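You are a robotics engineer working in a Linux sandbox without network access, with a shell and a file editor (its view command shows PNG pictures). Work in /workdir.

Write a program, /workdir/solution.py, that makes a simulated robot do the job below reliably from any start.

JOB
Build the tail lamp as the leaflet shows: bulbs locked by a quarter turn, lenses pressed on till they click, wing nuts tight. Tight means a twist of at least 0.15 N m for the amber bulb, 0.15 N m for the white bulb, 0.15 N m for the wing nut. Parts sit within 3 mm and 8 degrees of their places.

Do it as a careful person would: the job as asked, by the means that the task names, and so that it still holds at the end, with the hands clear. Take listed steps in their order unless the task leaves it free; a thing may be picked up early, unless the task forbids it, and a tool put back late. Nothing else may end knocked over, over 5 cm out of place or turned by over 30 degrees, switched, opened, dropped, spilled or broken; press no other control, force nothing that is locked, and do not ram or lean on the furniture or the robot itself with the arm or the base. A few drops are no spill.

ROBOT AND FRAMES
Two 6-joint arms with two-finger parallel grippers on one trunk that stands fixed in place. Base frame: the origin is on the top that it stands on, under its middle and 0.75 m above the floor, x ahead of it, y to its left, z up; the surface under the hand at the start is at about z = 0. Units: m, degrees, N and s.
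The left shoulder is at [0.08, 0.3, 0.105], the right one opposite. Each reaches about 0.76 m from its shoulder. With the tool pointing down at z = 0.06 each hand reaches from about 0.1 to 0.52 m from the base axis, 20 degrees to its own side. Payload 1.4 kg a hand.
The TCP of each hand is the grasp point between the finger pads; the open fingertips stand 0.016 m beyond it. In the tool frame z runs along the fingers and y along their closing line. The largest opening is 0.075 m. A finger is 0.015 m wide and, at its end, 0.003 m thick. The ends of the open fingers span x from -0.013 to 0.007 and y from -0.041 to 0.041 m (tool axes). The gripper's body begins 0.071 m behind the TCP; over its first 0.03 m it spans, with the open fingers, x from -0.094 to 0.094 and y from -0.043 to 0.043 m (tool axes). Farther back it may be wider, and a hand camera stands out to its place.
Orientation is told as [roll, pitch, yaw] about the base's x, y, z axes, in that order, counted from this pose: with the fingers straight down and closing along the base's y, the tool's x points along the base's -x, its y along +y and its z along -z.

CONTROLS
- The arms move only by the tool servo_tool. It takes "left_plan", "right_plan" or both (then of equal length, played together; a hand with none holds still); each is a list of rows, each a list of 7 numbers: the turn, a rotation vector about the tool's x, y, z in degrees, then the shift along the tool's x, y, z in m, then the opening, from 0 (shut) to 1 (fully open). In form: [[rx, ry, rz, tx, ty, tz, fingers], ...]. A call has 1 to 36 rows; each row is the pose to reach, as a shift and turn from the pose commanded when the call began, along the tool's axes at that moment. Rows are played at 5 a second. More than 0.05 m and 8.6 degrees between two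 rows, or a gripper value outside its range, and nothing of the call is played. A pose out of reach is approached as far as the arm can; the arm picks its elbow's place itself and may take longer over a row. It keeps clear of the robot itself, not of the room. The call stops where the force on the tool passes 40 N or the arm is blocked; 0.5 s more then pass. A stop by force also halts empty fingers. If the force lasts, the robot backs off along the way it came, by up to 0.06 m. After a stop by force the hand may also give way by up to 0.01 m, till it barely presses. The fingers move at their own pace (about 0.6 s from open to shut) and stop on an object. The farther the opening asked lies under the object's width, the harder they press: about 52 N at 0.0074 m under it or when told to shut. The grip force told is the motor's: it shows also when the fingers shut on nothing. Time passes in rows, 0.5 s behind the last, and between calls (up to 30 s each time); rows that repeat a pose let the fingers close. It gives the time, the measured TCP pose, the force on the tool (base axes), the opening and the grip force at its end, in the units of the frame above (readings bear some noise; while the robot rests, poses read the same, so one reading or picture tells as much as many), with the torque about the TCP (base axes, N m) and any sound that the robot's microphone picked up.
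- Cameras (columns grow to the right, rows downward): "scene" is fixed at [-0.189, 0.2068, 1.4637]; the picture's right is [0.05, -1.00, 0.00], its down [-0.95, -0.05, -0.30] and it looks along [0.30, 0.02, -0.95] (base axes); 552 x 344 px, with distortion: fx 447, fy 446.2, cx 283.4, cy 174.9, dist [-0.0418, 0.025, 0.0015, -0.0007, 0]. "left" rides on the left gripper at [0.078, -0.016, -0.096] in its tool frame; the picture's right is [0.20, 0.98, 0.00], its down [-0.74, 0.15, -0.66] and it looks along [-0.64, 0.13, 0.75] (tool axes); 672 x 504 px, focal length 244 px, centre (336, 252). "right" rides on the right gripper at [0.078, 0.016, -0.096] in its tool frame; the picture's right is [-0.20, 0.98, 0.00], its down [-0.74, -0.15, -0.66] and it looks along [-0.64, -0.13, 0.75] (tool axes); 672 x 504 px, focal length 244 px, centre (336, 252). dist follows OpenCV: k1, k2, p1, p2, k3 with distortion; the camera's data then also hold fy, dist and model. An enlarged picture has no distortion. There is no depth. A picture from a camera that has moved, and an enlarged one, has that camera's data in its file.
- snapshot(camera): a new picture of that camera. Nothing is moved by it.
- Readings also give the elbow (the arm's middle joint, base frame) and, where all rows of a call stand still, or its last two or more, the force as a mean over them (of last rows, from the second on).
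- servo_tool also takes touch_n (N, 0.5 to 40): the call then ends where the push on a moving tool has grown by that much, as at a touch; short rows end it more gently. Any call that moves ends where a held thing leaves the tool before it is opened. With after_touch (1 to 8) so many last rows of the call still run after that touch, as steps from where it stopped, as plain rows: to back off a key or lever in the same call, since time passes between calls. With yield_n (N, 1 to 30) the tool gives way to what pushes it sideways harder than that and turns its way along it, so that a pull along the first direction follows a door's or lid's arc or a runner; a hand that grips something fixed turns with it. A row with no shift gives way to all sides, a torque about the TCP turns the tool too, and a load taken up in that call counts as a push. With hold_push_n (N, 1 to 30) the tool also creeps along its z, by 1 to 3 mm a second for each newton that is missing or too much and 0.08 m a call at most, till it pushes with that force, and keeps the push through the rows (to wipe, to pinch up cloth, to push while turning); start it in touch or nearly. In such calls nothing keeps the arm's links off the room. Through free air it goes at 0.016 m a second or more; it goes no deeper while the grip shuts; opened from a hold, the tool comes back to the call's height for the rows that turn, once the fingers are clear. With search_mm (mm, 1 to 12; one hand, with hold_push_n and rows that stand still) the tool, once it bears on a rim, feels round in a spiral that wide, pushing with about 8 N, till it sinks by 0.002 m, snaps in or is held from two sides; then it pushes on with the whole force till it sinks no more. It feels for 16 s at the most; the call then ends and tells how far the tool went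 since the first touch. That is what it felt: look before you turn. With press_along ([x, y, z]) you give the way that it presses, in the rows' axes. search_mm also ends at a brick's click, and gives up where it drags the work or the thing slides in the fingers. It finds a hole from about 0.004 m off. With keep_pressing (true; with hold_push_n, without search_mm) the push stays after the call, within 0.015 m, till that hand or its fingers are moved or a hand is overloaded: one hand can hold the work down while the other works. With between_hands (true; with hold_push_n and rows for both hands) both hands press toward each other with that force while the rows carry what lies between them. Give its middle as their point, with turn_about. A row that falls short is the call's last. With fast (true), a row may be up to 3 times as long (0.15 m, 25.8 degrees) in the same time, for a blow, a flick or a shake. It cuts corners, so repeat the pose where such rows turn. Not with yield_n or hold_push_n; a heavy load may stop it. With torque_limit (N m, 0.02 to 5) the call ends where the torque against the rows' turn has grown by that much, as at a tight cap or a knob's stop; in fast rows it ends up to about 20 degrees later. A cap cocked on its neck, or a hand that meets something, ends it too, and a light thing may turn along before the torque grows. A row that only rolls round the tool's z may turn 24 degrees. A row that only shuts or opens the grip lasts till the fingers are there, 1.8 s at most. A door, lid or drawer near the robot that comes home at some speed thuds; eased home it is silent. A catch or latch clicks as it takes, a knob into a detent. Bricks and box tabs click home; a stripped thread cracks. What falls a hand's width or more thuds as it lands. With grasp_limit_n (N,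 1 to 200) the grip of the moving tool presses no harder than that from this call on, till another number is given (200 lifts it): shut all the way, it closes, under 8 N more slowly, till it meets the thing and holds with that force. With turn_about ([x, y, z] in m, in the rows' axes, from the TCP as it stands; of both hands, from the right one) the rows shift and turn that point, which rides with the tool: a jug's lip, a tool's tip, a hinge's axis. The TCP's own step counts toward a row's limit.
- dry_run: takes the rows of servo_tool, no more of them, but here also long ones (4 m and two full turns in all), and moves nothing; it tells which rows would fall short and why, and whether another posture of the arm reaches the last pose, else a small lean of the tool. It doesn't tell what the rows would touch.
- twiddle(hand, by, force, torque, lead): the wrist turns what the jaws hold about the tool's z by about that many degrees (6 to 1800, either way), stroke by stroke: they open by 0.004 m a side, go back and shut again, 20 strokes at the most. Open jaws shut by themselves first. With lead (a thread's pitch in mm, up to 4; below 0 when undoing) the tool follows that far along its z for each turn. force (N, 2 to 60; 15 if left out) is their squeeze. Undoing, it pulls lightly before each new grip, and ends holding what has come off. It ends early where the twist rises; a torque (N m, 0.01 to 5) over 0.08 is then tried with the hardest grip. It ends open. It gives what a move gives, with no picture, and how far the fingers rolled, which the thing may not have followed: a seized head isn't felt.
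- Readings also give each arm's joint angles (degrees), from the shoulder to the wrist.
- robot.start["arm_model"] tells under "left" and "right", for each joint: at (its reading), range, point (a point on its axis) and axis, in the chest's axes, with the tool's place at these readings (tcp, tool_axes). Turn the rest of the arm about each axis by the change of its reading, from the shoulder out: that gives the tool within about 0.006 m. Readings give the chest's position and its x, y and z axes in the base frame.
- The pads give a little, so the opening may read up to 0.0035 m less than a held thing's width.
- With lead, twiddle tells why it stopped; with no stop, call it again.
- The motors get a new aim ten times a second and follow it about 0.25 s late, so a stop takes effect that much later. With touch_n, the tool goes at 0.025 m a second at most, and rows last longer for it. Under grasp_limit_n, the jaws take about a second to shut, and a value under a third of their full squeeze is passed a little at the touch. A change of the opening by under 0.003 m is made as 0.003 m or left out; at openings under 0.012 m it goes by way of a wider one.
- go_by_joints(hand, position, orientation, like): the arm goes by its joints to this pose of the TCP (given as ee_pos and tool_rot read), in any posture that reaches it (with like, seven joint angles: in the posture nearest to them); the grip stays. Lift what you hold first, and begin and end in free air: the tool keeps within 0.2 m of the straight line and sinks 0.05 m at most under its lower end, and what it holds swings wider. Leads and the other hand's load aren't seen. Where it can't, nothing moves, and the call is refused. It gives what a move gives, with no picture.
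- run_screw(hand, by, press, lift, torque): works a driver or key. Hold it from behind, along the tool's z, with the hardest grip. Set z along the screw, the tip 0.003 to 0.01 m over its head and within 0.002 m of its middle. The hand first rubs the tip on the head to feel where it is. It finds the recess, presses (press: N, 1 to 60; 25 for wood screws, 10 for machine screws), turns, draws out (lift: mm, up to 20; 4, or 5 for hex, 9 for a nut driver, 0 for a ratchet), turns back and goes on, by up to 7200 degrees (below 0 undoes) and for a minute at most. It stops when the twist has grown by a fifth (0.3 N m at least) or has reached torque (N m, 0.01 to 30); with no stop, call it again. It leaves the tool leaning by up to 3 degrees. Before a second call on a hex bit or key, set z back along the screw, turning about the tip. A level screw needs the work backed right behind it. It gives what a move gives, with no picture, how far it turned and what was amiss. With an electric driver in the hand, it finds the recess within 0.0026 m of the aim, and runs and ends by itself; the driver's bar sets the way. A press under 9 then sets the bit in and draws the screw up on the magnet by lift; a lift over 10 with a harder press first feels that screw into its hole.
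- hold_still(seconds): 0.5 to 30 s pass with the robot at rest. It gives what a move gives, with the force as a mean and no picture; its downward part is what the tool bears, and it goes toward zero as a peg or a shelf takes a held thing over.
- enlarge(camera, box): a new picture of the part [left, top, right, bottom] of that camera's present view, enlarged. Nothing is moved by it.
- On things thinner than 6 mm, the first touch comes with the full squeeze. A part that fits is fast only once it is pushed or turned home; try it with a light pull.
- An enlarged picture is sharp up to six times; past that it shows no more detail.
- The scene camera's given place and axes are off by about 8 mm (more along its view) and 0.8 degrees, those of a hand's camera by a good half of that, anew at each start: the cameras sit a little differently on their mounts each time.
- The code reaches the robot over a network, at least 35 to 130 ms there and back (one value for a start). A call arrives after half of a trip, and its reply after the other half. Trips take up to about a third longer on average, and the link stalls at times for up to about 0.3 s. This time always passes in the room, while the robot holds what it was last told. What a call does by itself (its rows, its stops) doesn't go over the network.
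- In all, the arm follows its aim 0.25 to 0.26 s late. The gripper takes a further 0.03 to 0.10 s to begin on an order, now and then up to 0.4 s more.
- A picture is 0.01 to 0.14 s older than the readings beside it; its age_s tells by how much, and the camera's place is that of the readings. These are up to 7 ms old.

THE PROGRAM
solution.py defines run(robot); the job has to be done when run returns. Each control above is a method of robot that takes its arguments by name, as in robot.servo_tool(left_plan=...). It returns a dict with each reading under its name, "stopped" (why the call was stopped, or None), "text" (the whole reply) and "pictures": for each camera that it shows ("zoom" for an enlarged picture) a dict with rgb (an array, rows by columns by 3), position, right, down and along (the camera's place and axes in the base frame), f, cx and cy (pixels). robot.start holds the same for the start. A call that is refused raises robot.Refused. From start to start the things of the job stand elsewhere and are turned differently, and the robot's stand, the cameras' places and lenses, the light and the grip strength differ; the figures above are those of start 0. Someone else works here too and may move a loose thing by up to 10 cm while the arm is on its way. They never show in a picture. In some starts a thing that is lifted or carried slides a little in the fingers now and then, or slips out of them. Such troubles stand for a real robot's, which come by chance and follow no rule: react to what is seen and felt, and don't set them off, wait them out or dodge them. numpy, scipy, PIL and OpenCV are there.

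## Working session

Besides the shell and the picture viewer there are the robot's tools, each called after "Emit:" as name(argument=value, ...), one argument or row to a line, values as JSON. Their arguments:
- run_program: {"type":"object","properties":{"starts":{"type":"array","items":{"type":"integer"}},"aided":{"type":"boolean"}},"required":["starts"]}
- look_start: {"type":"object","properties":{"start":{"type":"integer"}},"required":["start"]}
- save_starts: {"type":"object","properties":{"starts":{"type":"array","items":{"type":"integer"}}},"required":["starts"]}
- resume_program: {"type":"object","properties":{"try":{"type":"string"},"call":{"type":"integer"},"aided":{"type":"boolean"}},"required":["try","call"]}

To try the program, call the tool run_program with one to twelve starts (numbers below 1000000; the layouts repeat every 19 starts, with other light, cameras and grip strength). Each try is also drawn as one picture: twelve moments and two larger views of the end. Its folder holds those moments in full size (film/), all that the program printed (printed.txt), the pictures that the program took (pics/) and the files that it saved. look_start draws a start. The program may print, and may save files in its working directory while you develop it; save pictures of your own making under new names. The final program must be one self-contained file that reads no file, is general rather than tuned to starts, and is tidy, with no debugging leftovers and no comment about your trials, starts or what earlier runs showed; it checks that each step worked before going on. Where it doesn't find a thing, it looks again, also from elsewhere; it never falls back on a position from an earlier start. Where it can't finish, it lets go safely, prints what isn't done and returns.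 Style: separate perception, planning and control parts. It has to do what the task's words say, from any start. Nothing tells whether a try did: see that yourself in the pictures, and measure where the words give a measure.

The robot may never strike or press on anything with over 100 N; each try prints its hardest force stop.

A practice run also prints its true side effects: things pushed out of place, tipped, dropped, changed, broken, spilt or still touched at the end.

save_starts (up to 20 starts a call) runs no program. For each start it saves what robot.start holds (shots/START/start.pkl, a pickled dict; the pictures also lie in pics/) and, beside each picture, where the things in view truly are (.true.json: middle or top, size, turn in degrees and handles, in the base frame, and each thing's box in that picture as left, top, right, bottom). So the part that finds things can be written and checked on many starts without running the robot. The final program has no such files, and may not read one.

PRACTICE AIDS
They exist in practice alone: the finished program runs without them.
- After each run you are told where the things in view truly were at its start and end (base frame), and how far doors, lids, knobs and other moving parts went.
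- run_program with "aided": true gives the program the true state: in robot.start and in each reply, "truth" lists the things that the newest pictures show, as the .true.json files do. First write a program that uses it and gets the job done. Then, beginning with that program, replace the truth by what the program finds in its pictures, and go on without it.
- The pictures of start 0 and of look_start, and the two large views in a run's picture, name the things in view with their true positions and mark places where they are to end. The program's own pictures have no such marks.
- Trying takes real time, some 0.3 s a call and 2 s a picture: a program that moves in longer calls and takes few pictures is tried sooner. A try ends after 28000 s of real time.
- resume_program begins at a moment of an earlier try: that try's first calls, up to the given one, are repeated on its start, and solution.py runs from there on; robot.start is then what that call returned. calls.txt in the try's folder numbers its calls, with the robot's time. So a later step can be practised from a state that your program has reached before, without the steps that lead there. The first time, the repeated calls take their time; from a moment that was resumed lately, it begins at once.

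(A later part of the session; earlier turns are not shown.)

```bash
cd /workdir && cat runs/023*/out.txt | sed 's/slack \[[^]]*\]//; s/ T \[[^]]*\]//' | cut -c1-170 | grep -v "sink\|close_on\|take \|ST turn" | head -130
```

```text
 510  727.5      fit housing 295 0.9 [-0.06  0.02  0.02  0.31 -0.36 -0.2 ]
 512  731.6   ST push8 tcp [ -1.48 -61.27 102.98] w 20.3  F [-0.5 -1.9  7. ]
 513  733.2   ST push14 tcp [ -1.25 -61.61 102.05] w 20.3  F [-2.5 -1.9 12.9]
 514  734.8    << servo_tool None heard: snap
 514  734.8   ST push20 tcp [ -1.52 -61.12 100.69] w 20.3  F [-1.9 -0.3 17.8]
 519  746.6      fit housing 448 0.78 [-0.07  0.13 -0.05  0.2  -0.52  0.67]
 522  751.0      fit housing 400 0.82 [-0.12  0.15 -0.08  0.53  0.28  0.21]
 525  754.6      fit housing 321 0.98 [ 0.03  0.25 -0.21  1.41  0.21  0.03]
 528  759.5      fit housing 393 0.75 [ 0.32 -0.03  0.03  0.28 -0.7   0.22]
 534  773.3      fit housing 289 0.85 [-0.08  0.15  0.1   0.34 -0.02 -0.35]
 537  776.7      fit housing 313 0.87 [ 0.02 -0.01  0.11  0.26 -0.57  0.11]
 540  780.9      fit housing 411 0.93 [ 0.04  0.16  0.06 -0.35 -0.27 -0.1 ]
 543  785.5      fit housing 305 0.93 [-0.1   0.04  0.12  0.35 -0.01 -0.09]
 544  785.5 CHECKPOINT lenses
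 544  785.5 HOP guard right True [   0.42  -12.      3.99  101.88 -176.22   72.09] [  0.   -12.     0.    -3.12   0.   105.09]
 546  789.4      fit guard 445 0.95 [-0.01 -0.2   0.32  2.54 -0.39  0.81]
 549  793.5      fit guard 521 0.91 [ 0.   -0.13  0.16 -0.13  1.03  1.19]
 551  796.5    settle True
 553  799.9   ST taken tcp [ 103.2  -175.8   102.53] w 65.1  F [ 0.9 -0.8 -4.6] load [   0.07    0.67    4.67  105.21 -175.52   31.32]
 553  799.9 CHECKPOINT held
 555  803.4      fit housing 433 0.9 [ 0.02 -0.08  0.1   0.56 -0.09 -0.37]
 556  803.4      fit guard 514 0.89 [-0.26 -0.14 -0.08 -0.08 -0.14 -0.39]
 556  803.4      fit guard 514 0.89 [-0.26 -0.14 -0.08 -0.04 -0.14 -0.45]
 556  803.4   ST sight tcp [ -3.67   0.55 164.94] w 65.1  F [0.6 0.6 1.4] load [-0.34  0.25  0.05 -1.3   0.17 93.35]
 558  806.9      fit housing 353 0.97 [ 0.   -0.04 -0.08 -0.41 -0.3   0.1 ]
 559  806.9      fit guard 457 0.86 [-0.17  0.13 -0.09 -0.19 -0.1  -0.45]
 559  806.9      fit guard 459 0.86 [-0.17  0.18 -0.09 -0.15 -0.1  -0.52]
 559  806.9   ST sight tcp [ -3.25   0.31 117.84] w 65.1  F [5.9 5.6 1.7] load [-0.07  0.19 -0.13 -0.72  0.23 46.2 ]
 561  809.4    settle True
 561  809.4   ST settled tcp [ -3.06  -0.05 119.8 ] w 65.1  F [-0.8  0.2 -1. ] load [ 0.06 -0.3   0.19  0.07  0.06 48.18]
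 562  809.4      fit housing 348 0.96 [-0.    0.01  0.05 -0.29  0.36 -0.12]
 563  809.4      fit guard 458 0.86 [-0.17  0.07 -0.08 -0.17 -0.1  -0.43]
 563  809.4      fit guard 458 0.86 [-0.17  0.12 -0.08 -0.14 -0.1  -0.49]
 563  809.4   ST sight tcp [ -2.77  -0.49 119.94] w 65.1  F [-0.8  0.2 -1. ] load [ 0.06 -0.37  0.16  0.43 -0.39 48.35]
 565  811.9    settle True
 565  811.9   ST settled tcp [ -2.59  -0.05 119.74] w 65.1  F [0.1 0.  0.4] load [ 0.28 -0.26 -0.1   0.47  0.31 48.14]
 566  811.9      fit housing 351 0.96 [ 0.01  0.02 -0.11  0.21 -0.08 -0.04]
 567  811.9      fit guard 460 0.86 [-0.17  0.1  -0.09 -0.16 -0.1  -0.45]
 567  811.9      fit guard 461 0.86 [-0.17  0.16 -0.08 -0.14 -0.1  -0.51]
 567  811.9   ST sight tcp [ -2.74   0.2  119.82] w 65.1  F [0.1 0.  0.4] load [ 0.26 -0.24  0.    0.33  0.55 48.21]
 567  811.9    settle True
 567  811.9   ST settled tcp [ -2.74   0.2  119.82] w 65.1  F [0.1 0.  0.4] load [ 0.26 -0.24  0.    0.33  0.55 48.21]
 568  811.9   TRUTH wire guard [-0.48 -1.45 80.  ] yaw -90.0 tilt 0 [0.047, 0.113] toolyaw -0.0
 568  811.9 CHECKPOINT up
 569  814.5   ST sunk tcp [ -2.74   0.51 114.71] w 65.1  F [-0.6 -2.   0.1] load [-0.31  0.31  0.05 -0.37  0.15 43.07]
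 570  816.3   ST sunk tcp [ -2.16   0.41 110.24] w 65.1  F [-0.6 -0.8  1.2] load [-0.76  0.73  0.02 -0.31 -0.52 38.59]
 571  817.7   ST push3 tcp [ -1.83   0.2  107.33] w 65.1  F [0.2 0.4 1.3] load [-1.05  0.98 -0.02 -0.3  -1.1  35.67]
 572  817.7   TRUTH wire guard [-0.48 -1.45 67.  ] yaw -90.0 tilt 1 [0.032, 0.102] toolyaw 0.2
 573  819.2   ST push6 tcp [ -1.87   1.33 105.93] w 65.1  F [ 0.3 -0.9  5.3] load [-0.92  1.06  0.03 -0.43  0.21 34.27]
 574  819.2   TRUTH wire guard [-0.5  -0.45 66.  ] yaw -90.0 tilt 1 [0.032, 0.101] toolyaw 0.3
 575  820.7   ST push10 tcp [ -2.91   1.76 104.37] w 65.1  F [-1.9 -2.5  7.6] load [-1.05  1.36  0.14 -1.85  0.47 32.71]
 576  820.7   TRUTH wire guard [-0.5  -0.45 65.  ] yaw -90.0 tilt 1 [0.032, 0.099] toolyaw 0.4
 580  825.6      fit housing 354 0.92 [ 0.01 -0.07  0.06  0.12 -0.11 -0.14]
 580  825.6      fit guard 538 0.93 [-0.06 -0.48 -0.05  0.42  1.02  0.23]
 580  825.6 CHECK guard [-0.06 -0.48 -0.05  0.68  0.98  0.23]
 580  825.6 CHECKPOINT guard
 580  825.6 END
```

```bash
cd /workdir && ls && ls src exp runs && wc -l src/*.py exp/*.py
```

```text
an1.py
an2.py
an3.py
an4.py
an5.py
an6.py
build.py
dev.py
eng.py
exp
lib.py
mk.py
mont.py
pics
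rec.py
runs
sf.py
sf2.py
sf3.py
shots
show.py
solution.py
src
start0
t1.py
t10.py
t11.py
t12.py
t13.py
t14.py
t15.py
t2.py
t3.py
t4.py
t5.py
t6.py
t7.py
t8.py
t9.py
tmp
exp:
base.py
e1.py
e2.py
e3.py
e4.py
h.py
init_truth.py
kin.py
truthmap.py
x0.py
x1.py
y0.py
y1.py
y2.py
y3.py
y4.py
y5.py
y6.py
y7.py
y8.py

runs:
002_start0
003_start0
004_start1
004_start17
004_start4
005_start12
006_start12
007_start1
008_start17
008_start4
009_start17
010_start17
011_start17
012_start17
013_start17
014_start17
015_start17
016_start17
017_start17
018_start17
019_start17
020_start17
021_start17
022_start17
023_start17

src:
a_geometry.py
b_kinematics.py
c_solids.py
d_models.py
e_outline.py
f_calibration.py
g_eyes.py
k_paths.py
l_routes.py
m_arm.py
n_hands.py
z_job.py
   107 src/a_geometry.py
    69 src/b_kinematics.py
   118 src/c_solids.py
   252 src/d_models.py
   255 src/e_outline.py
   115 src/f_calibration.py
    94 src/g_eyes.py
   100 src/k_paths.py
   165 src/l_routes.py
   203 src/m_arm.py
   109 src/n_hands.py
    15 src/z_job.py
    32 exp/base.py
    34 exp/e1.py
    30 exp/e2.py
    16 exp/e3.py
    14 exp/e4.py
    81 exp/h.py
    18 exp/init_truth.py
    50 exp/kin.py
    13 exp/truthmap.py
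    46 exp/x0.py
    25 exp/x1.py
    66 exp/y0.py
    33 exp/y1.py
    10 exp/y2.py
    13 exp/y3.py
     9 exp/y4.py
    21 exp/y5.py
    16 exp/y6.py
    13 exp/y7.py
    15 exp/y8.py
  2157 total
```

```bash
cd /workdir && cat src/a_geometry.py src/b_kinematics.py src/c_solids.py src/d_models.py
```

```text
"""Builds the tail lamp of the leaflet with two soft arms and their hand cameras.

The file has five parts: geometry and models, perception, planning, control and the job's steps.
Lengths are in metres and angles in radians; a pose is a 4 x 4 matrix.
"""
import heapq
import itertools
from dataclasses import dataclass, field

import cv2
import numpy as np
from scipy.spatial import ConvexHull
from scipy.spatial.transform import Rotation

# ======================================================================================
# Geometry
# ======================================================================================

MM = 1e-3
DEG = np.pi / 180
EX, EY, EZ = np.eye(3)
TOOL_DOWN = np.diag([-1.0, 1.0, -1.0])
SIDES = ("left", "right")


class Trouble(Exception):
    """A step did not work out."""


def pose(position=(0, 0, 0), axes=None):
    T = np.eye(4)
    T[:3, 3] = position
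    if axes is not None:
        T[:3, :3] = axes
    return T


def rot(vector):
    return cv2.Rodrigues(np.asarray(vector, float))[0]


def rotvec(axes):
    return Rotation.from_matrix(axes[..., :3, :3]).as_rotvec()


def flat(x, y, yaw=0.0, z=0.0):
    return pose((x, y, z), rot(EZ * yaw))


def yaw_of(T):
    return np.arctan2(T[1, 0], T[0, 0])


def inv(T):
    return pose(-T[:3, :3].T @ T[:3, 3], T[:3, :3].T)


def apply(T, points):
    return np.asarray(points) @ T[:3, :3].T + T[:3, 3]


def shifted(T, shift):
    return pose(T[:3, 3] + shift, T[:3, :3])


def nudged(T, step):
    """T turned about its own origin by step[:3] and shifted by step[3:], both in the outer axes."""
    return pose(T[:3, 3] + step[3:], rot(step[:3]) @ T[:3, :3])


def difference(goal, T):
    """The step that nudges T to goal."""
    return np.r_[rotvec(goal[:3, :3] @ T[:3, :3].T), goal[:3, 3] - T[:3, 3]]


def lever(arm):
    """Turns a step about one point into the same step about a point that lies so far from it."""
    A = np.eye(6)
    A[3:, :3] = np.cross(np.eye(3), arm).T
    return A


def norm(vector):
    return np.linalg.norm(vector, axis=-1)


def unit(vector):
    return vector / norm(vector)[..., None]


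def wrap(angle, period=2 * np.pi):
    return (angle + period / 2) % period - period / 2


def tilt_of(T):
    return np.arccos(np.clip(T[2, 2], -1, 1))


def axis_turns(axis, angles):
    """Rotation matrices about the x, y or z axis (0, 1, 2) for an array of angles."""
    i, j = (axis + 1) % 3, (axis + 2) % 3
    R = np.zeros(np.shape(angles) + (3, 3))
    R[..., axis, axis] = 1
    R[..., i, i] = R[..., j, j] = np.cos(angles)
    R[..., j, i] = np.sin(angles)
    R[..., i, j] = -R[..., j, i]
    return R


# ======================================================================================
# The arms' kinematics
# ======================================================================================

SHOULDER = np.array([0.02, 0.0, 0.105])
UPPER_ARM = np.array([0.0, 0.0, 0.264])
FOREARM = np.array([0.245, 0.0, 0.06])
WRIST = np.array([0.0, 0.0, -0.074])
TOOL = np.array([0.044, 0.0, 0.1662])
JOINT_LOW = np.array([-148, -88, 2, -88, -88, -118]) * DEG
JOINT_HIGH = np.array([148, 118, 175, 88, 88, 118]) * DEG
JOINT_SIGN = {"left": np.array([-1, 1, 1, 1, 1, -1]), "right": np.array([1, 1, 1, 1, -1, 1])}
JOINT_ZERO = np.array([0, 0, 0, 0, 90, 0])
MOUNT = {
    "left": pose((0.0781, -0.0164, -0.096), rot(EZ * -11.7 * DEG) @ rot(EY * -41.05 * DEG) @ rot(EZ * 90 * DEG)),
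    "right": pose((0.0781, 0.016, -0.0955), rot(EZ * 11.7 * DEG) @ rot(EY * -41.05 * DEG) @ rot(EZ * 90 * DEG)),
}


def chain(q):
    """Tool poses, joint points and joint axes for joint angles q (..., 6), in the frame of the arm's foot."""
    q = np.asarray(q, float)
    swing = axis_turns(2, q[..., 0])
    upper = swing @ axis_turns(1, q[..., 1])
    fore = upper @ axis_turns(1, q[..., 2] - np.pi / 2)
    hand = fore @ axis_turns(1, q[..., 3] - np.pi / 2)
    tool = hand @ axis_turns(0, q[..., 4]) @ TOOL_DOWN @ axis_turns(2, q[..., 5])
    shoulder = swing @ SHOULDER
    elbow = shoulder + upper @ UPPER_ARM
    bend = elbow + fore @ FOREARM
    wrist = bend + hand @ WRIST
    T = np.zeros(q.shape[:-1] + (4, 4))
    T[..., :3, :3], T[..., :3, 3], T[..., 3, 3] = tool, wrist + tool @ TOOL, 1
    across = swing[..., 1]
    points = np.stack([0 * shoulder, shoulder, elbow, bend, wrist, wrist], -2)
    axes = np.stack([swing[..., 2], across, across, across, hand[..., 0], tool[..., 2]], -2)
    return T, points, axes


def solve_chain(T):
    """Joint angles (..., 6) for tool poses in the frame of the arm's foot; NaN where too far."""
    wrist = T[..., :3, 3] - T[..., :3, :3] @ TOOL
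    swing = np.arctan2(wrist[..., 1], wrist[..., 0])
    M = axis_turns(2, -swing) @ T[..., :3, :3] @ TOOL_DOWN
    pitch = np.arctan2(M[..., 0, 2], M[..., 2, 2])
    lean = -np.arcsin(np.clip(M[..., 1, 2], -1, 1))
    roll = -np.arctan2(M[..., 1, 0], M[..., 1, 1])
    r = norm(wrist[..., :2]) - SHOULDER[0] - WRIST[2] * np.sin(pitch)
    z = wrist[..., 2] - SHOULDER[2] - WRIST[2] * np.cos(pitch)
    a, b = UPPER_ARM[2], norm(FOREARM)
    cosine = (r * r + z * z - a * a - b * b) / (2 * a * b)
    fold = np.arccos(np.where(np.abs(cosine) < 1, cosine, np.nan))
    shoulder = np.arctan2(r, z) - np.arctan2(b * np.sin(fold), a + b * np.cos(fold))
    elbow = fold + np.arctan2(FOREARM[2], FOREARM[0])
    return np.stack([swing, shoulder, elbow, pitch + np.pi - shoulder - elbow, lean, roll], -1)


def joint_room(q):
    """How far joint angles are from the nearest end of a range; negative beyond it or out of reach."""
    return np.nan_to_num(np.minimum(q - JOINT_LOW, JOINT_HIGH - q).min(-1), nan=-1.0)


def jacobian(q, point=None):
    """Turn and shift (6 x 6) of a point riding with the tool per radian of each joint, in the foot's frame."""
    T, points, axes = chain(q)
    at = T[:3, 3] if point is None else apply(T, point)
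    return np.vstack([axes.T, np.cross(axes, at - points).T])


# ======================================================================================
# Solids: convex pieces for the pictures, blocks and balls for keeping clear
# ======================================================================================

COLOURS = {
    "table": (125, 160, 125), "wood": (175, 130, 85), "dark": (72, 66, 66), "brass": (125, 100, 40),
    "yellow": (235, 190, 50), "white": (230, 225, 210), "amber": (230, 125, 25), "red": (160, 25, 25),
    "rubber": (175, 172, 165), "steel": (190, 185, 175), "finger": (58, 56, 54), "paper": (235, 222, 200),
    "frosted": (160, 180, 155), "unknown": (128, 128, 128),
}
MATERIAL = {name: index for index, name in enumerate(COLOURS)}
VARIED = [MATERIAL[name] for name in ("brass", "steel", "paper", "unknown")]


class Solid:
    """The convex hull of some points. Only the outlines of traced solids are sought in pictures."""

    def __init__(self, points, material, traced=True):
        hull = ConvexHull(points)
        self.points = np.asarray(points, float)
        self.planes = np.unique(np.round(hull.equations, 6), axis=0).astype(np.float32)
        self.centre = (self.points.min(0) + self.points.max(0)) / 2
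        self.radius = norm(self.points - self.centre).max()
        self.material, self.traced = MATERIAL[material], traced

    def depth_along(self, origin, rays):
        """Where each ray enters the solid, in lengths of the ray; infinite for a miss."""
        height = self.planes[:, :3] @ origin + self.planes[:, 3]
        slope = rays @ self.planes[:, :3].T
        at = -height / np.where(np.abs(slope) < 1e-9, 1e-9, slope)
        enter = np.where(slope <= -1e-9, at, -np.inf).max(1)
        leave = np.where(slope > -1e-9, at, np.inf).min(1)
        return np.where((enter < leave) & (enter > 0), enter, np.inf)


class Rim:
    """A round edge of a shiny part. It hides nothing, and shows where its face (outward, upward) is toward the eye."""

    radius, material, traced = 0.0, MATERIAL["steel"], True

    def __init__(self, radius, height, face=(0, 1), y=0.0):
        self.points = lathe([(radius, height)], y=y, sides=48)
        self.centre = self.points.mean(0)
        self.faces = face[0] * unit(self.points - self.centre) + face[1] * EZ


def prism(outline, low, high):
    return np.array([(x, y, z) for z in (low, high) for x, y in outline])


def slab(half_x, half_y, low, high, x=0.0, y=0.0, corner=0.0):
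    turns = np.array([0, 30, 60, 90] if corner else [0]) * DEG
    return prism([(x + i * (half_x - corner + corner * np.cos(a)), y + j * (half_y - corner + corner * np.sin(a)))
                  for i in (-1, 1) for j in (-1, 1) for a in turns], low, high)


def bevelled(half_x, half_y, low, high, bevel=MM):
    return np.vstack([slab(half_x, half_y - bevel, low + bevel, high - bevel),
                      slab(half_x - bevel, half_y, low + bevel, high - bevel),
                      slab(half_x - bevel, half_y - bevel, low, high)])


def lathe(profile, x=0.0, y=0.0, sides=24):
    """Rings of (radius, height) round an upright axis."""
    turns = np.arange(sides) * 2 * np.pi / sides
    ring = np.c_[np.cos(turns), np.sin(turns)] * (1 + (np.pi / sides) ** 2 / 3)
    return np.vstack([np.c_[ring * radius + (x, y), np.full(sides, z)] for radius, z in profile])


def frame_along(start, end):
    """A pose at start whose z points to end."""
    z = unit(np.subtract(end, start, dtype=float))
    x = unit(np.cross(EY if abs(z[1]) < 0.9 else EZ, z))
    return pose(start, np.c_[x, np.cross(z, x), z])


def rod(start, end, radius):
    length = norm(np.subtract(end, start))
    return apply(frame_along(start, end), lathe([(radius, 0), (radius, length)], sides=10))


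@dataclass
class Block:
    """A box whose upright edges may be rounded, as far as to a cylinder."""
    pose: np.ndarray
    half: tuple
    corner: float = 0.0

    def placed(self, T):
        return Block(T @ self.pose, self.half, self.corner)

    def distance(self, points):
        beyond = np.abs((points - self.pose[:3, 3]) @ self.pose[:3, :3]) - self.half
        x, y = beyond[..., 0] + self.corner, beyond[..., 1] + self.corner
        aside = np.hypot(np.maximum(x, 0), np.maximum(y, 0)) + np.minimum(np.maximum(x, y), 0) - self.corner
        above = beyond[..., 2]
        return np.hypot(np.maximum(aside, 0), np.maximum(above, 0)) + np.minimum(np.maximum(aside, above), 0)


def block(half_x, half_y, low, high, x=0.0, y=0.0, corner=0.0):
    return Block(pose((x, y, (low + high) / 2)), (half_x, half_y, (high - low) / 2), corner)


def post(radius, low, high, x=0.0, y=0.0):
    return block(radius, radius, low, high, x, y, radius)


def beam(start, end, radius):
    half = norm(np.subtract(end, start)) / 2
    return Block(frame_along(start, end) @ pose(EZ * half), (radius, radius, half + radius / 2), radius)


def beads(start, end, radius, pitch):
    """Balls (x, y, z, radius) in a row."""
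    count = int(np.ceil(norm(np.subtract(end, start)) / pitch)) + 1
    return np.c_[np.linspace(start, end, count), np.full(count, radius)]


# ======================================================================================
# Models of the gripper, the station and the parts
# ======================================================================================

FULL_OPENING = 0.075
FINGERTIP = 0.016
# Cuts through a finger, in mm: height over its tip, least and greatest x, inner and outer face from the pad.
FINGER_CUTS = MM * np.array([(0, -3.8, 3.7, 0.6, 2.0), (2, -6.5, 6.3, 0, 2.9), (20, -20, 6.5, 0, 6),
                             (44, -39, 7, 1, 13.5), (58, -65, 7, 1.5, 22), (71, -88, 8, 2, 30)])


def finger_solids(side):
    def cut(height, back, front, inner, outer):
        return [(x, side * y, FINGERTIP - height) for x in (back, front) for y in (inner, outer)]
    cuts = [cut(*row) for row in FINGER_CUTS]
    return [Solid(sum(cuts[:3], []), "finger")] + [Solid(a + b, "finger", False) for a, b in zip(cuts[2:], cuts[3:])]


FINGERS = {side: finger_solids(side) for side in (-1, 1)}
PALM = [Solid(slab(0.045, 0.056, -0.1, -0.064, -0.04), "finger", False)]


def gripper_scene(width):
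    """The gripper's solids in the tool frame."""
    return [(pose(EY * side * width / 2), solids) for side, solids in FINGERS.items()] + [(np.eye(4), PALM)]


def gripper_balls(width):
    """Balls that fill the gripper, in the tool frame; those far from the fingertips have room to spare."""
    rows = []
    for height in MM * np.array([1.5, 7, 14, 22, 31, 41, 52, 63]):
        back, front, _, outer = (np.interp(height, FINGER_CUTS[:, 0], FINGER_CUTS[:, k]) for k in range(1, 5))
        radius = outer / 2
        rows += [beads((back + radius, side * (width / 2 + radius), FINGERTIP - height),
                       (front - radius, side * (width / 2 + radius), FINGERTIP - height),
                       radius + height / 30, max(5 * MM, 1.6 * radius)) for side in (-1, 1)]
    rows += [beads((-0.078, y, -0.074), (-0.006, y, -0.074), 0.02, 0.025) for y in (-0.04, -0.014, 0.014, 0.04)]
    rows += [beads((-0.044, 0, -0.105), (-0.044, 0, -0.135), 0.038, 0.03),
             beads((0.0, 0, -0.12), (0.06, 0, -0.108), 0.018, 0.02),
             beads((0.086, -0.016, -0.105), (0.086, 0.016, -0.105), 0.024, 0.04)]
    return np.vstack(rows)


# The world is the housing's frame: origin on the table under its middle, y toward the amber end, z up.
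BOARD_TOP, FLOOR, WALL_TOP, SOCKET_TOP, STUD_TOP = 0.018, 0.032, 0.042, 0.046, 0.045
SOCKETS, STUDS = (0.062, 0.0, -0.062), (0.126, -0.126)
WALL_CUT = [(0.0035, FLOOR - MM), (0.0035, 0.04), (0.002, 0.0419), (0, 0.0419), (0, FLOOR - MM)]
HOUSING = [
    Solid(bevelled(0.0477, 0.1498, 0, BOARD_TOP), "wood"),
    Solid(bevelled(0.0197, 0.1418, BOARD_TOP, FLOOR), "dark"),
    Solid(bevelled(0.0327, 0.0947, BOARD_TOP, FLOOR), "dark"),
    *(Solid([(side * (0.032 - inset), y, z) for inset, z in WALL_CUT for y in (-0.094, 0.094)], "dark")
      for side in (-1, 1)),
    *(Solid([(x, side * (0.094 - inset), z) for inset, z in WALL_CUT for x in (-0.032, 0.032)], "dark")
      for side in (-1, 1)),
    *(Solid(lathe([(0.01, FLOOR), (0.01, SOCKET_TOP)], y=y), "brass") for y in SOCKETS),
    *(Rim(0.01, SOCKET_TOP, (0.7, 0), y) for y in SOCKETS), *(Rim(0.0079, 0.045, (-0.7, 0.7), y) for y in SOCKETS),
    *(Solid(lathe([(0.0029, FLOOR), (0.0029, 0.0437), (0.002, STUD_TOP)], y=y, sides=12), "brass") for y in STUDS),
]
HOUSING_BLOCKS = [
    block(0.048, 0.15, -0.02, BOARD_TOP), block(0.02, 0.142, 0, FLOOR), block(0.033, 0.095, 0, FLOOR),
    *(block(0.0015, 0.094, 0, WALL_TOP, x=x) for x in (-0.0305, 0.0305)),
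    *(block(0.032, 0.0015, 0, WALL_TOP, y=y) for y in (-0.0925, 0.0925)),
    *(post(0.01, 0, SOCKET_TOP, y=y) for y in SOCKETS), *(post(0.003, 0, STUD_TOP, y=y) for y in STUDS),
]
ROBOT_BLOCKS = [post(0.048, -0.02, 0.08), post(0.035, 0, 0.7, x=-0.01)]
FOOT_BLOCKS = [block(0.04, 0.102, -0.02, 0.012), post(0.04, 0, 0.07), post(0.062, 0.055, 0.15)]


def tool_axes(yaw, lean=0.0):
    """Fingers down, turned by yaw, then leant about the closing line; a positive lean lowers the camera."""
    return rot(EZ * yaw) @ TOOL_DOWN @ rot(EY * -lean)


@dataclass
class Grasp:
    """The tool's pose in a part's frame, the width that it holds and the opening on the way there."""
    tool: np.ndarray
    width: float
    opening: float
    fitting: bool = True
    cost: float = 0.0


def pinch(at, depth, yaw, lean, width, opening, **more):
    """A grasp whose pads meet at a point, with the fingertips so far beyond it. Angles are in degrees."""
    axes = tool_axes(yaw * DEG, lean * DEG)
    return Grasp(pose(at - axes @ (-depth / 6, 0, FINGERTIP - depth), axes), width, opening, **more)


@dataclass(eq=False)
class Kind:
    """A kind of part. Its frame has the origin in the middle of its underside as it is fitted, z up."""
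    name: str
    solids: list
    blocks: list
    balls: np.ndarray
    folds: int
    grasps: list
    squeeze: float
    rests: list = field(default_factory=lambda: [np.eye(4)])
    standing_solids: list = None

    def looks(self, T):
        return self.standing_solids if self.standing_solids and tilt_of(T) < 45 * DEG else self.solids

    def twins(self, T):
        """The poses in which the part looks the same as in T; no folds means that it is round."""
        if not self.folds and tilt_of(T) > 30 * DEG:
            across = unit(np.cross(EZ, T[:3, 2]))
            return np.array([pose(T[:3, 3], np.c_[np.cross(y, T[:3, 2]), y, T[:3, 2]]) for y in (across, -across)])
        count = self.folds or 24
        return np.array([T @ flat(0, 0, 2 * np.pi * k / count) for k in range(count)])

    @staticmethod
    def settled(T):
        """How a part comes to rest that is let go on the table: from a small tilt it rights itself."""
        return flat(*T[:2, 3], yaw_of(T)) if tilt_of(T) < 30 * DEG else T

    @property
    def middle(self):
        return (self.balls[:, :3].min(0) + self.balls[:, :3].max(0)) / 2

    @property
    def reach(self):
        return (norm(self.balls[:, :3] - self.middle) + self.balls[:, 3]).max()


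def seal_kind():
    bars = [(0.0022, 0.087, x, 0) for x in (-0.026, 0.026)] + [(0.025, 0.0022, 0, y) for y in (-0.088, 0.088)]
    bars += [(0.027, 0.0073, 0, y) for y in (-0.031, 0.031)]
    rim = [(-0.026, -0.088, 0.0015), (0.026, -0.088, 0.0015), (0.026, 0.088, 0.0015), (-0.026, 0.088, 0.0015)]
    return Kind("seal", [Solid(slab(a, b, 0, 0.003, x, y), "rubber") for a, b, x, y in bars],
                [block(a, b, 0, 0.003, x, y) for a, b, x, y in bars],
                np.vstack([beads(a, b, 0.002, 0.015) for a, b in zip(rim, rim[1:] + rim[:1])]), 2,
                [pinch((0, y, 0.0015), 0.004, 0, lean, 0.014, 0.026)
                 for y in (-0.031, 0.031) for lean in (0, 10, 20, 30)], 30)


def reflector_kind():
    ring = lathe([(0.016, 0.007)], sides=10)
    looks = [Solid(lathe([(0.023, 0), (0.023, 0.014)]), "steel", False), Rim(0.023, 0.014), Rim(0.0218, 0.014),
             Rim(0.0104, 0.003, (-0.69, 0.72)), Rim(0.023, 0, (1, 0))]
    return Kind("reflector", looks,
                [post(0.023, 0, 0.014)], np.c_[ring, np.full(10, 0.007)], 0,
                [pinch((0, 0, 0.0105), 0.0042 - abs(lean) / 3e4, 0, lean, 0.046, 0.062, fitting=abs(lean) < 20)
                 for lean in (0, 15, -15, 30, 42)], 30)


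def bulb_kind(colour):
    neck = MM * np.array([(7.3, 16), (8.3, 19.1)])
    globe = MM * np.array([(8.3, 19.1), (11.7, 25), (12.95, 31), (12.4, 37), (9.3, 42.5), (5.3, 45), (1, 46)])
    cap = MM * np.array([(6.6, 0.4), (7.4, 1.2), (7.4, 16)])
    glass = [Solid(lathe(neck), colour), Solid(lathe(globe), colour), Rim(0.0074, 0.016, (1, 0))]
    return Kind(colour + " bulb", glass + [Solid(lathe(cap), "steel", False)],
                [post(0.0075, 0, 0.02), post(0.013, 0.023, 0.044)],
                np.array([(0, 0, 0.033, 0.013), (0, 0, 0.018, 0.0075), (0, 0, 0.007, 0.007)]), 0,
                [pinch((0, 0, 0.033), 0.008, 0, lean, 0.026, 0.044, cost=float(-70 < lean < -15))
                 for lean in (0, 15, -15, 30, -30, 38, -38, 44, -44, 52, -52, 60, -60, 80, -80, 100, -100, 115, -115)],
                25, [pose((-0.0227, 0, 0.0073), rot(EY * 80 * DEG))], glass + [Solid(lathe(cap), "steel")])


def lens_kind(colour):
    cap = np.vstack([slab(0.0277, 0.0277, 0.047, 0.0492, corner=0.003), slab(0.026, 0.026, 0.0492, 0.051, corner=0.003)])
    walls = Solid(slab(0.0277, 0.0277, 0, 0.047, corner=0.003), "frosted" if colour == "white" else colour)
    corners = np.array(list(itertools.product((-0.021, 0, 0.021), (-0.021, 0, 0.021), (0.008, 0.026, 0.044))))
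    return Kind(colour + " lens", [walls, Solid(cap, colour)], [block(0.028, 0.028, 0, 0.052, corner=0.003)],
                np.c_[corners, np.full(27, 0.008)], 4,
                [pinch((0, 0, 0.038), 0.012, 0, lean, 0.056, FULL_OPENING, fitting=abs(lean) < 20)
                 for lean in (0, 15, -15, 30, 45, 55)], 45)


def guard_kind():
    bends = [(0.1035, 0.002), (0.098, 0.0076), (0.098, 0.055), (0.0922, 0.061)]
    line = bends + [(-y, z) for y, z in bends[::-1]]
    wires = [((x, *a), (x, *b)) for x in (-0.014, 0.014) for a, b in zip(line, line[1:])]
    wires += [((-0.014, y, 0.061), (0.014, y, 0.061)) for y in (-0.031, 0.031)]
    soles = [beads((-0.015, y, 0.0025), (0.015, y, 0.0025), 0.0025, 0.01) for y in (-0.136, -0.118, 0.118, 0.136)]
    grasps = [pinch((0, 0, 0.061), 0.0045, 0, lean, 0.066, FULL_OPENING) for lean in (0, 12)]
    grasps += [pinch((0, y, 0.061), 0.009, 90, lean, 0.032, 0.056, fitting=False, cost=abs(y) * 20)
               for y in (0, -0.045, 0.045, -0.075, 0.075) for lean in (0, 20, 40)]
    return Kind("guard", [Solid(slab(0.018, 0.02, 0, 0.003, y=y, corner=0.002), "yellow") for y in (-0.118, 0.118)]
                + [Solid(rod(a, b, 0.002), "yellow") for a, b in wires],
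                [block(0.018, 0.02, 0, 0.003, y=y) for y in (-0.118, 0.118)] + [beam(a, b, 0.002) for a, b in wires],
                np.vstack(soles + [beads(a, b, 0.002, 0.016) for a, b in wires]), 2, grasps, 45)


def nut_kind():
    wing = MM * np.array([(6, 1.7), (11, 4), (15.9, 10.9), (15.8, 15.7), (13, 17.6), (9.2, 16.6), (5, 9.8)])

    def wings(corners, faces):
        return [Solid([(side * x, y, z) for x, z in corners for y in faces], "steel") for side in (-1, 1)]

    lying = wings(wing, (0.0013, 0.0015)) + [Solid(lathe([(0.0065, 0), (0.0065, 0.0102)]), "steel")]
    standing = wings(wing[3:], (-0.0015, 0.0015)) + [Solid(lathe([(0.0065, 0.0099), (0.0065, 0.0102)]), "steel")]
    grasps = [pinch((0, 0, 0.007), 0.004, 0, lean, 0.013, 0.026) for lean in (0, 15, -15, 28, -28)]
    grasps += [pinch((0, 0, 0.013), 0.0025, 90, lean, 0.032, 0.046, fitting=False)
               for lean in (54, -54, 60, -60, 75, -75, 90, -90, 110, -110)]
    return Kind("wing nut", lying, [post(0.0065, 0, 0.01), block(0.016, 0.0015, 0.004, 0.0176)],
                np.array([(0, 0, 0.0055, 0.0055), (0.012, 0, 0.013, 0.004), (-0.012, 0, 0.013, 0.004)]), 2, grasps, 40,
                [pose((0, 0.009, 0.0065), rot(EX * 90 * DEG)), np.eye(4), pose(EZ * 0.0025, rot(EX * 22 * DEG))],
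                standing)


SEAL, REFLECTOR, GUARD, NUT = seal_kind(), reflector_kind(), guard_kind(), nut_kind()
AMBER_BULB, WHITE_BULB = bulb_kind("amber"), bulb_kind("white")
AMBER_LENS, RED_LENS, WHITE_LENS = lens_kind("amber"), lens_kind("red"), lens_kind("white")


@dataclass(eq=False)
class Thing:
    """Something on the bench. Parts have a kind; the rest only has to be kept clear of."""
    pose: np.ndarray
    kind: Kind = None
    blocks: list = ()
    solids: list = ()
    fitted: bool = False

    @property
    def middle(self):
        return apply(self.pose, self.kind.middle)


@dataclass
class Load:
    """A part in the fingers, with its pose in the tool's frame as it was gripped and as it was last seen."""
    part: Thing
    grasp: Grasp
    gripped: np.ndarray
    pose: np.ndarray
    width: float


class Bench:
    """What is known to stand on the table."""

    def __init__(self):
        self.housing = Thing(np.eye(4), blocks=HOUSING_BLOCKS, solids=HOUSING)
        self.things = [self.housing]

    def loose(self, kind):
        return [thing for thing in self.things if thing.kind is kind and not thing.fitted]

    def scene(self, *without):
        return [(thing.pose, thing.kind.looks(thing.pose) if thing.kind else thing.solids)
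                for thing in self.things if thing not in without]

    def blocks(self, *without):
        return [piece.placed(thing.pose) for thing in self.things if thing not in without
                for piece in (thing.kind or thing).blocks]
```

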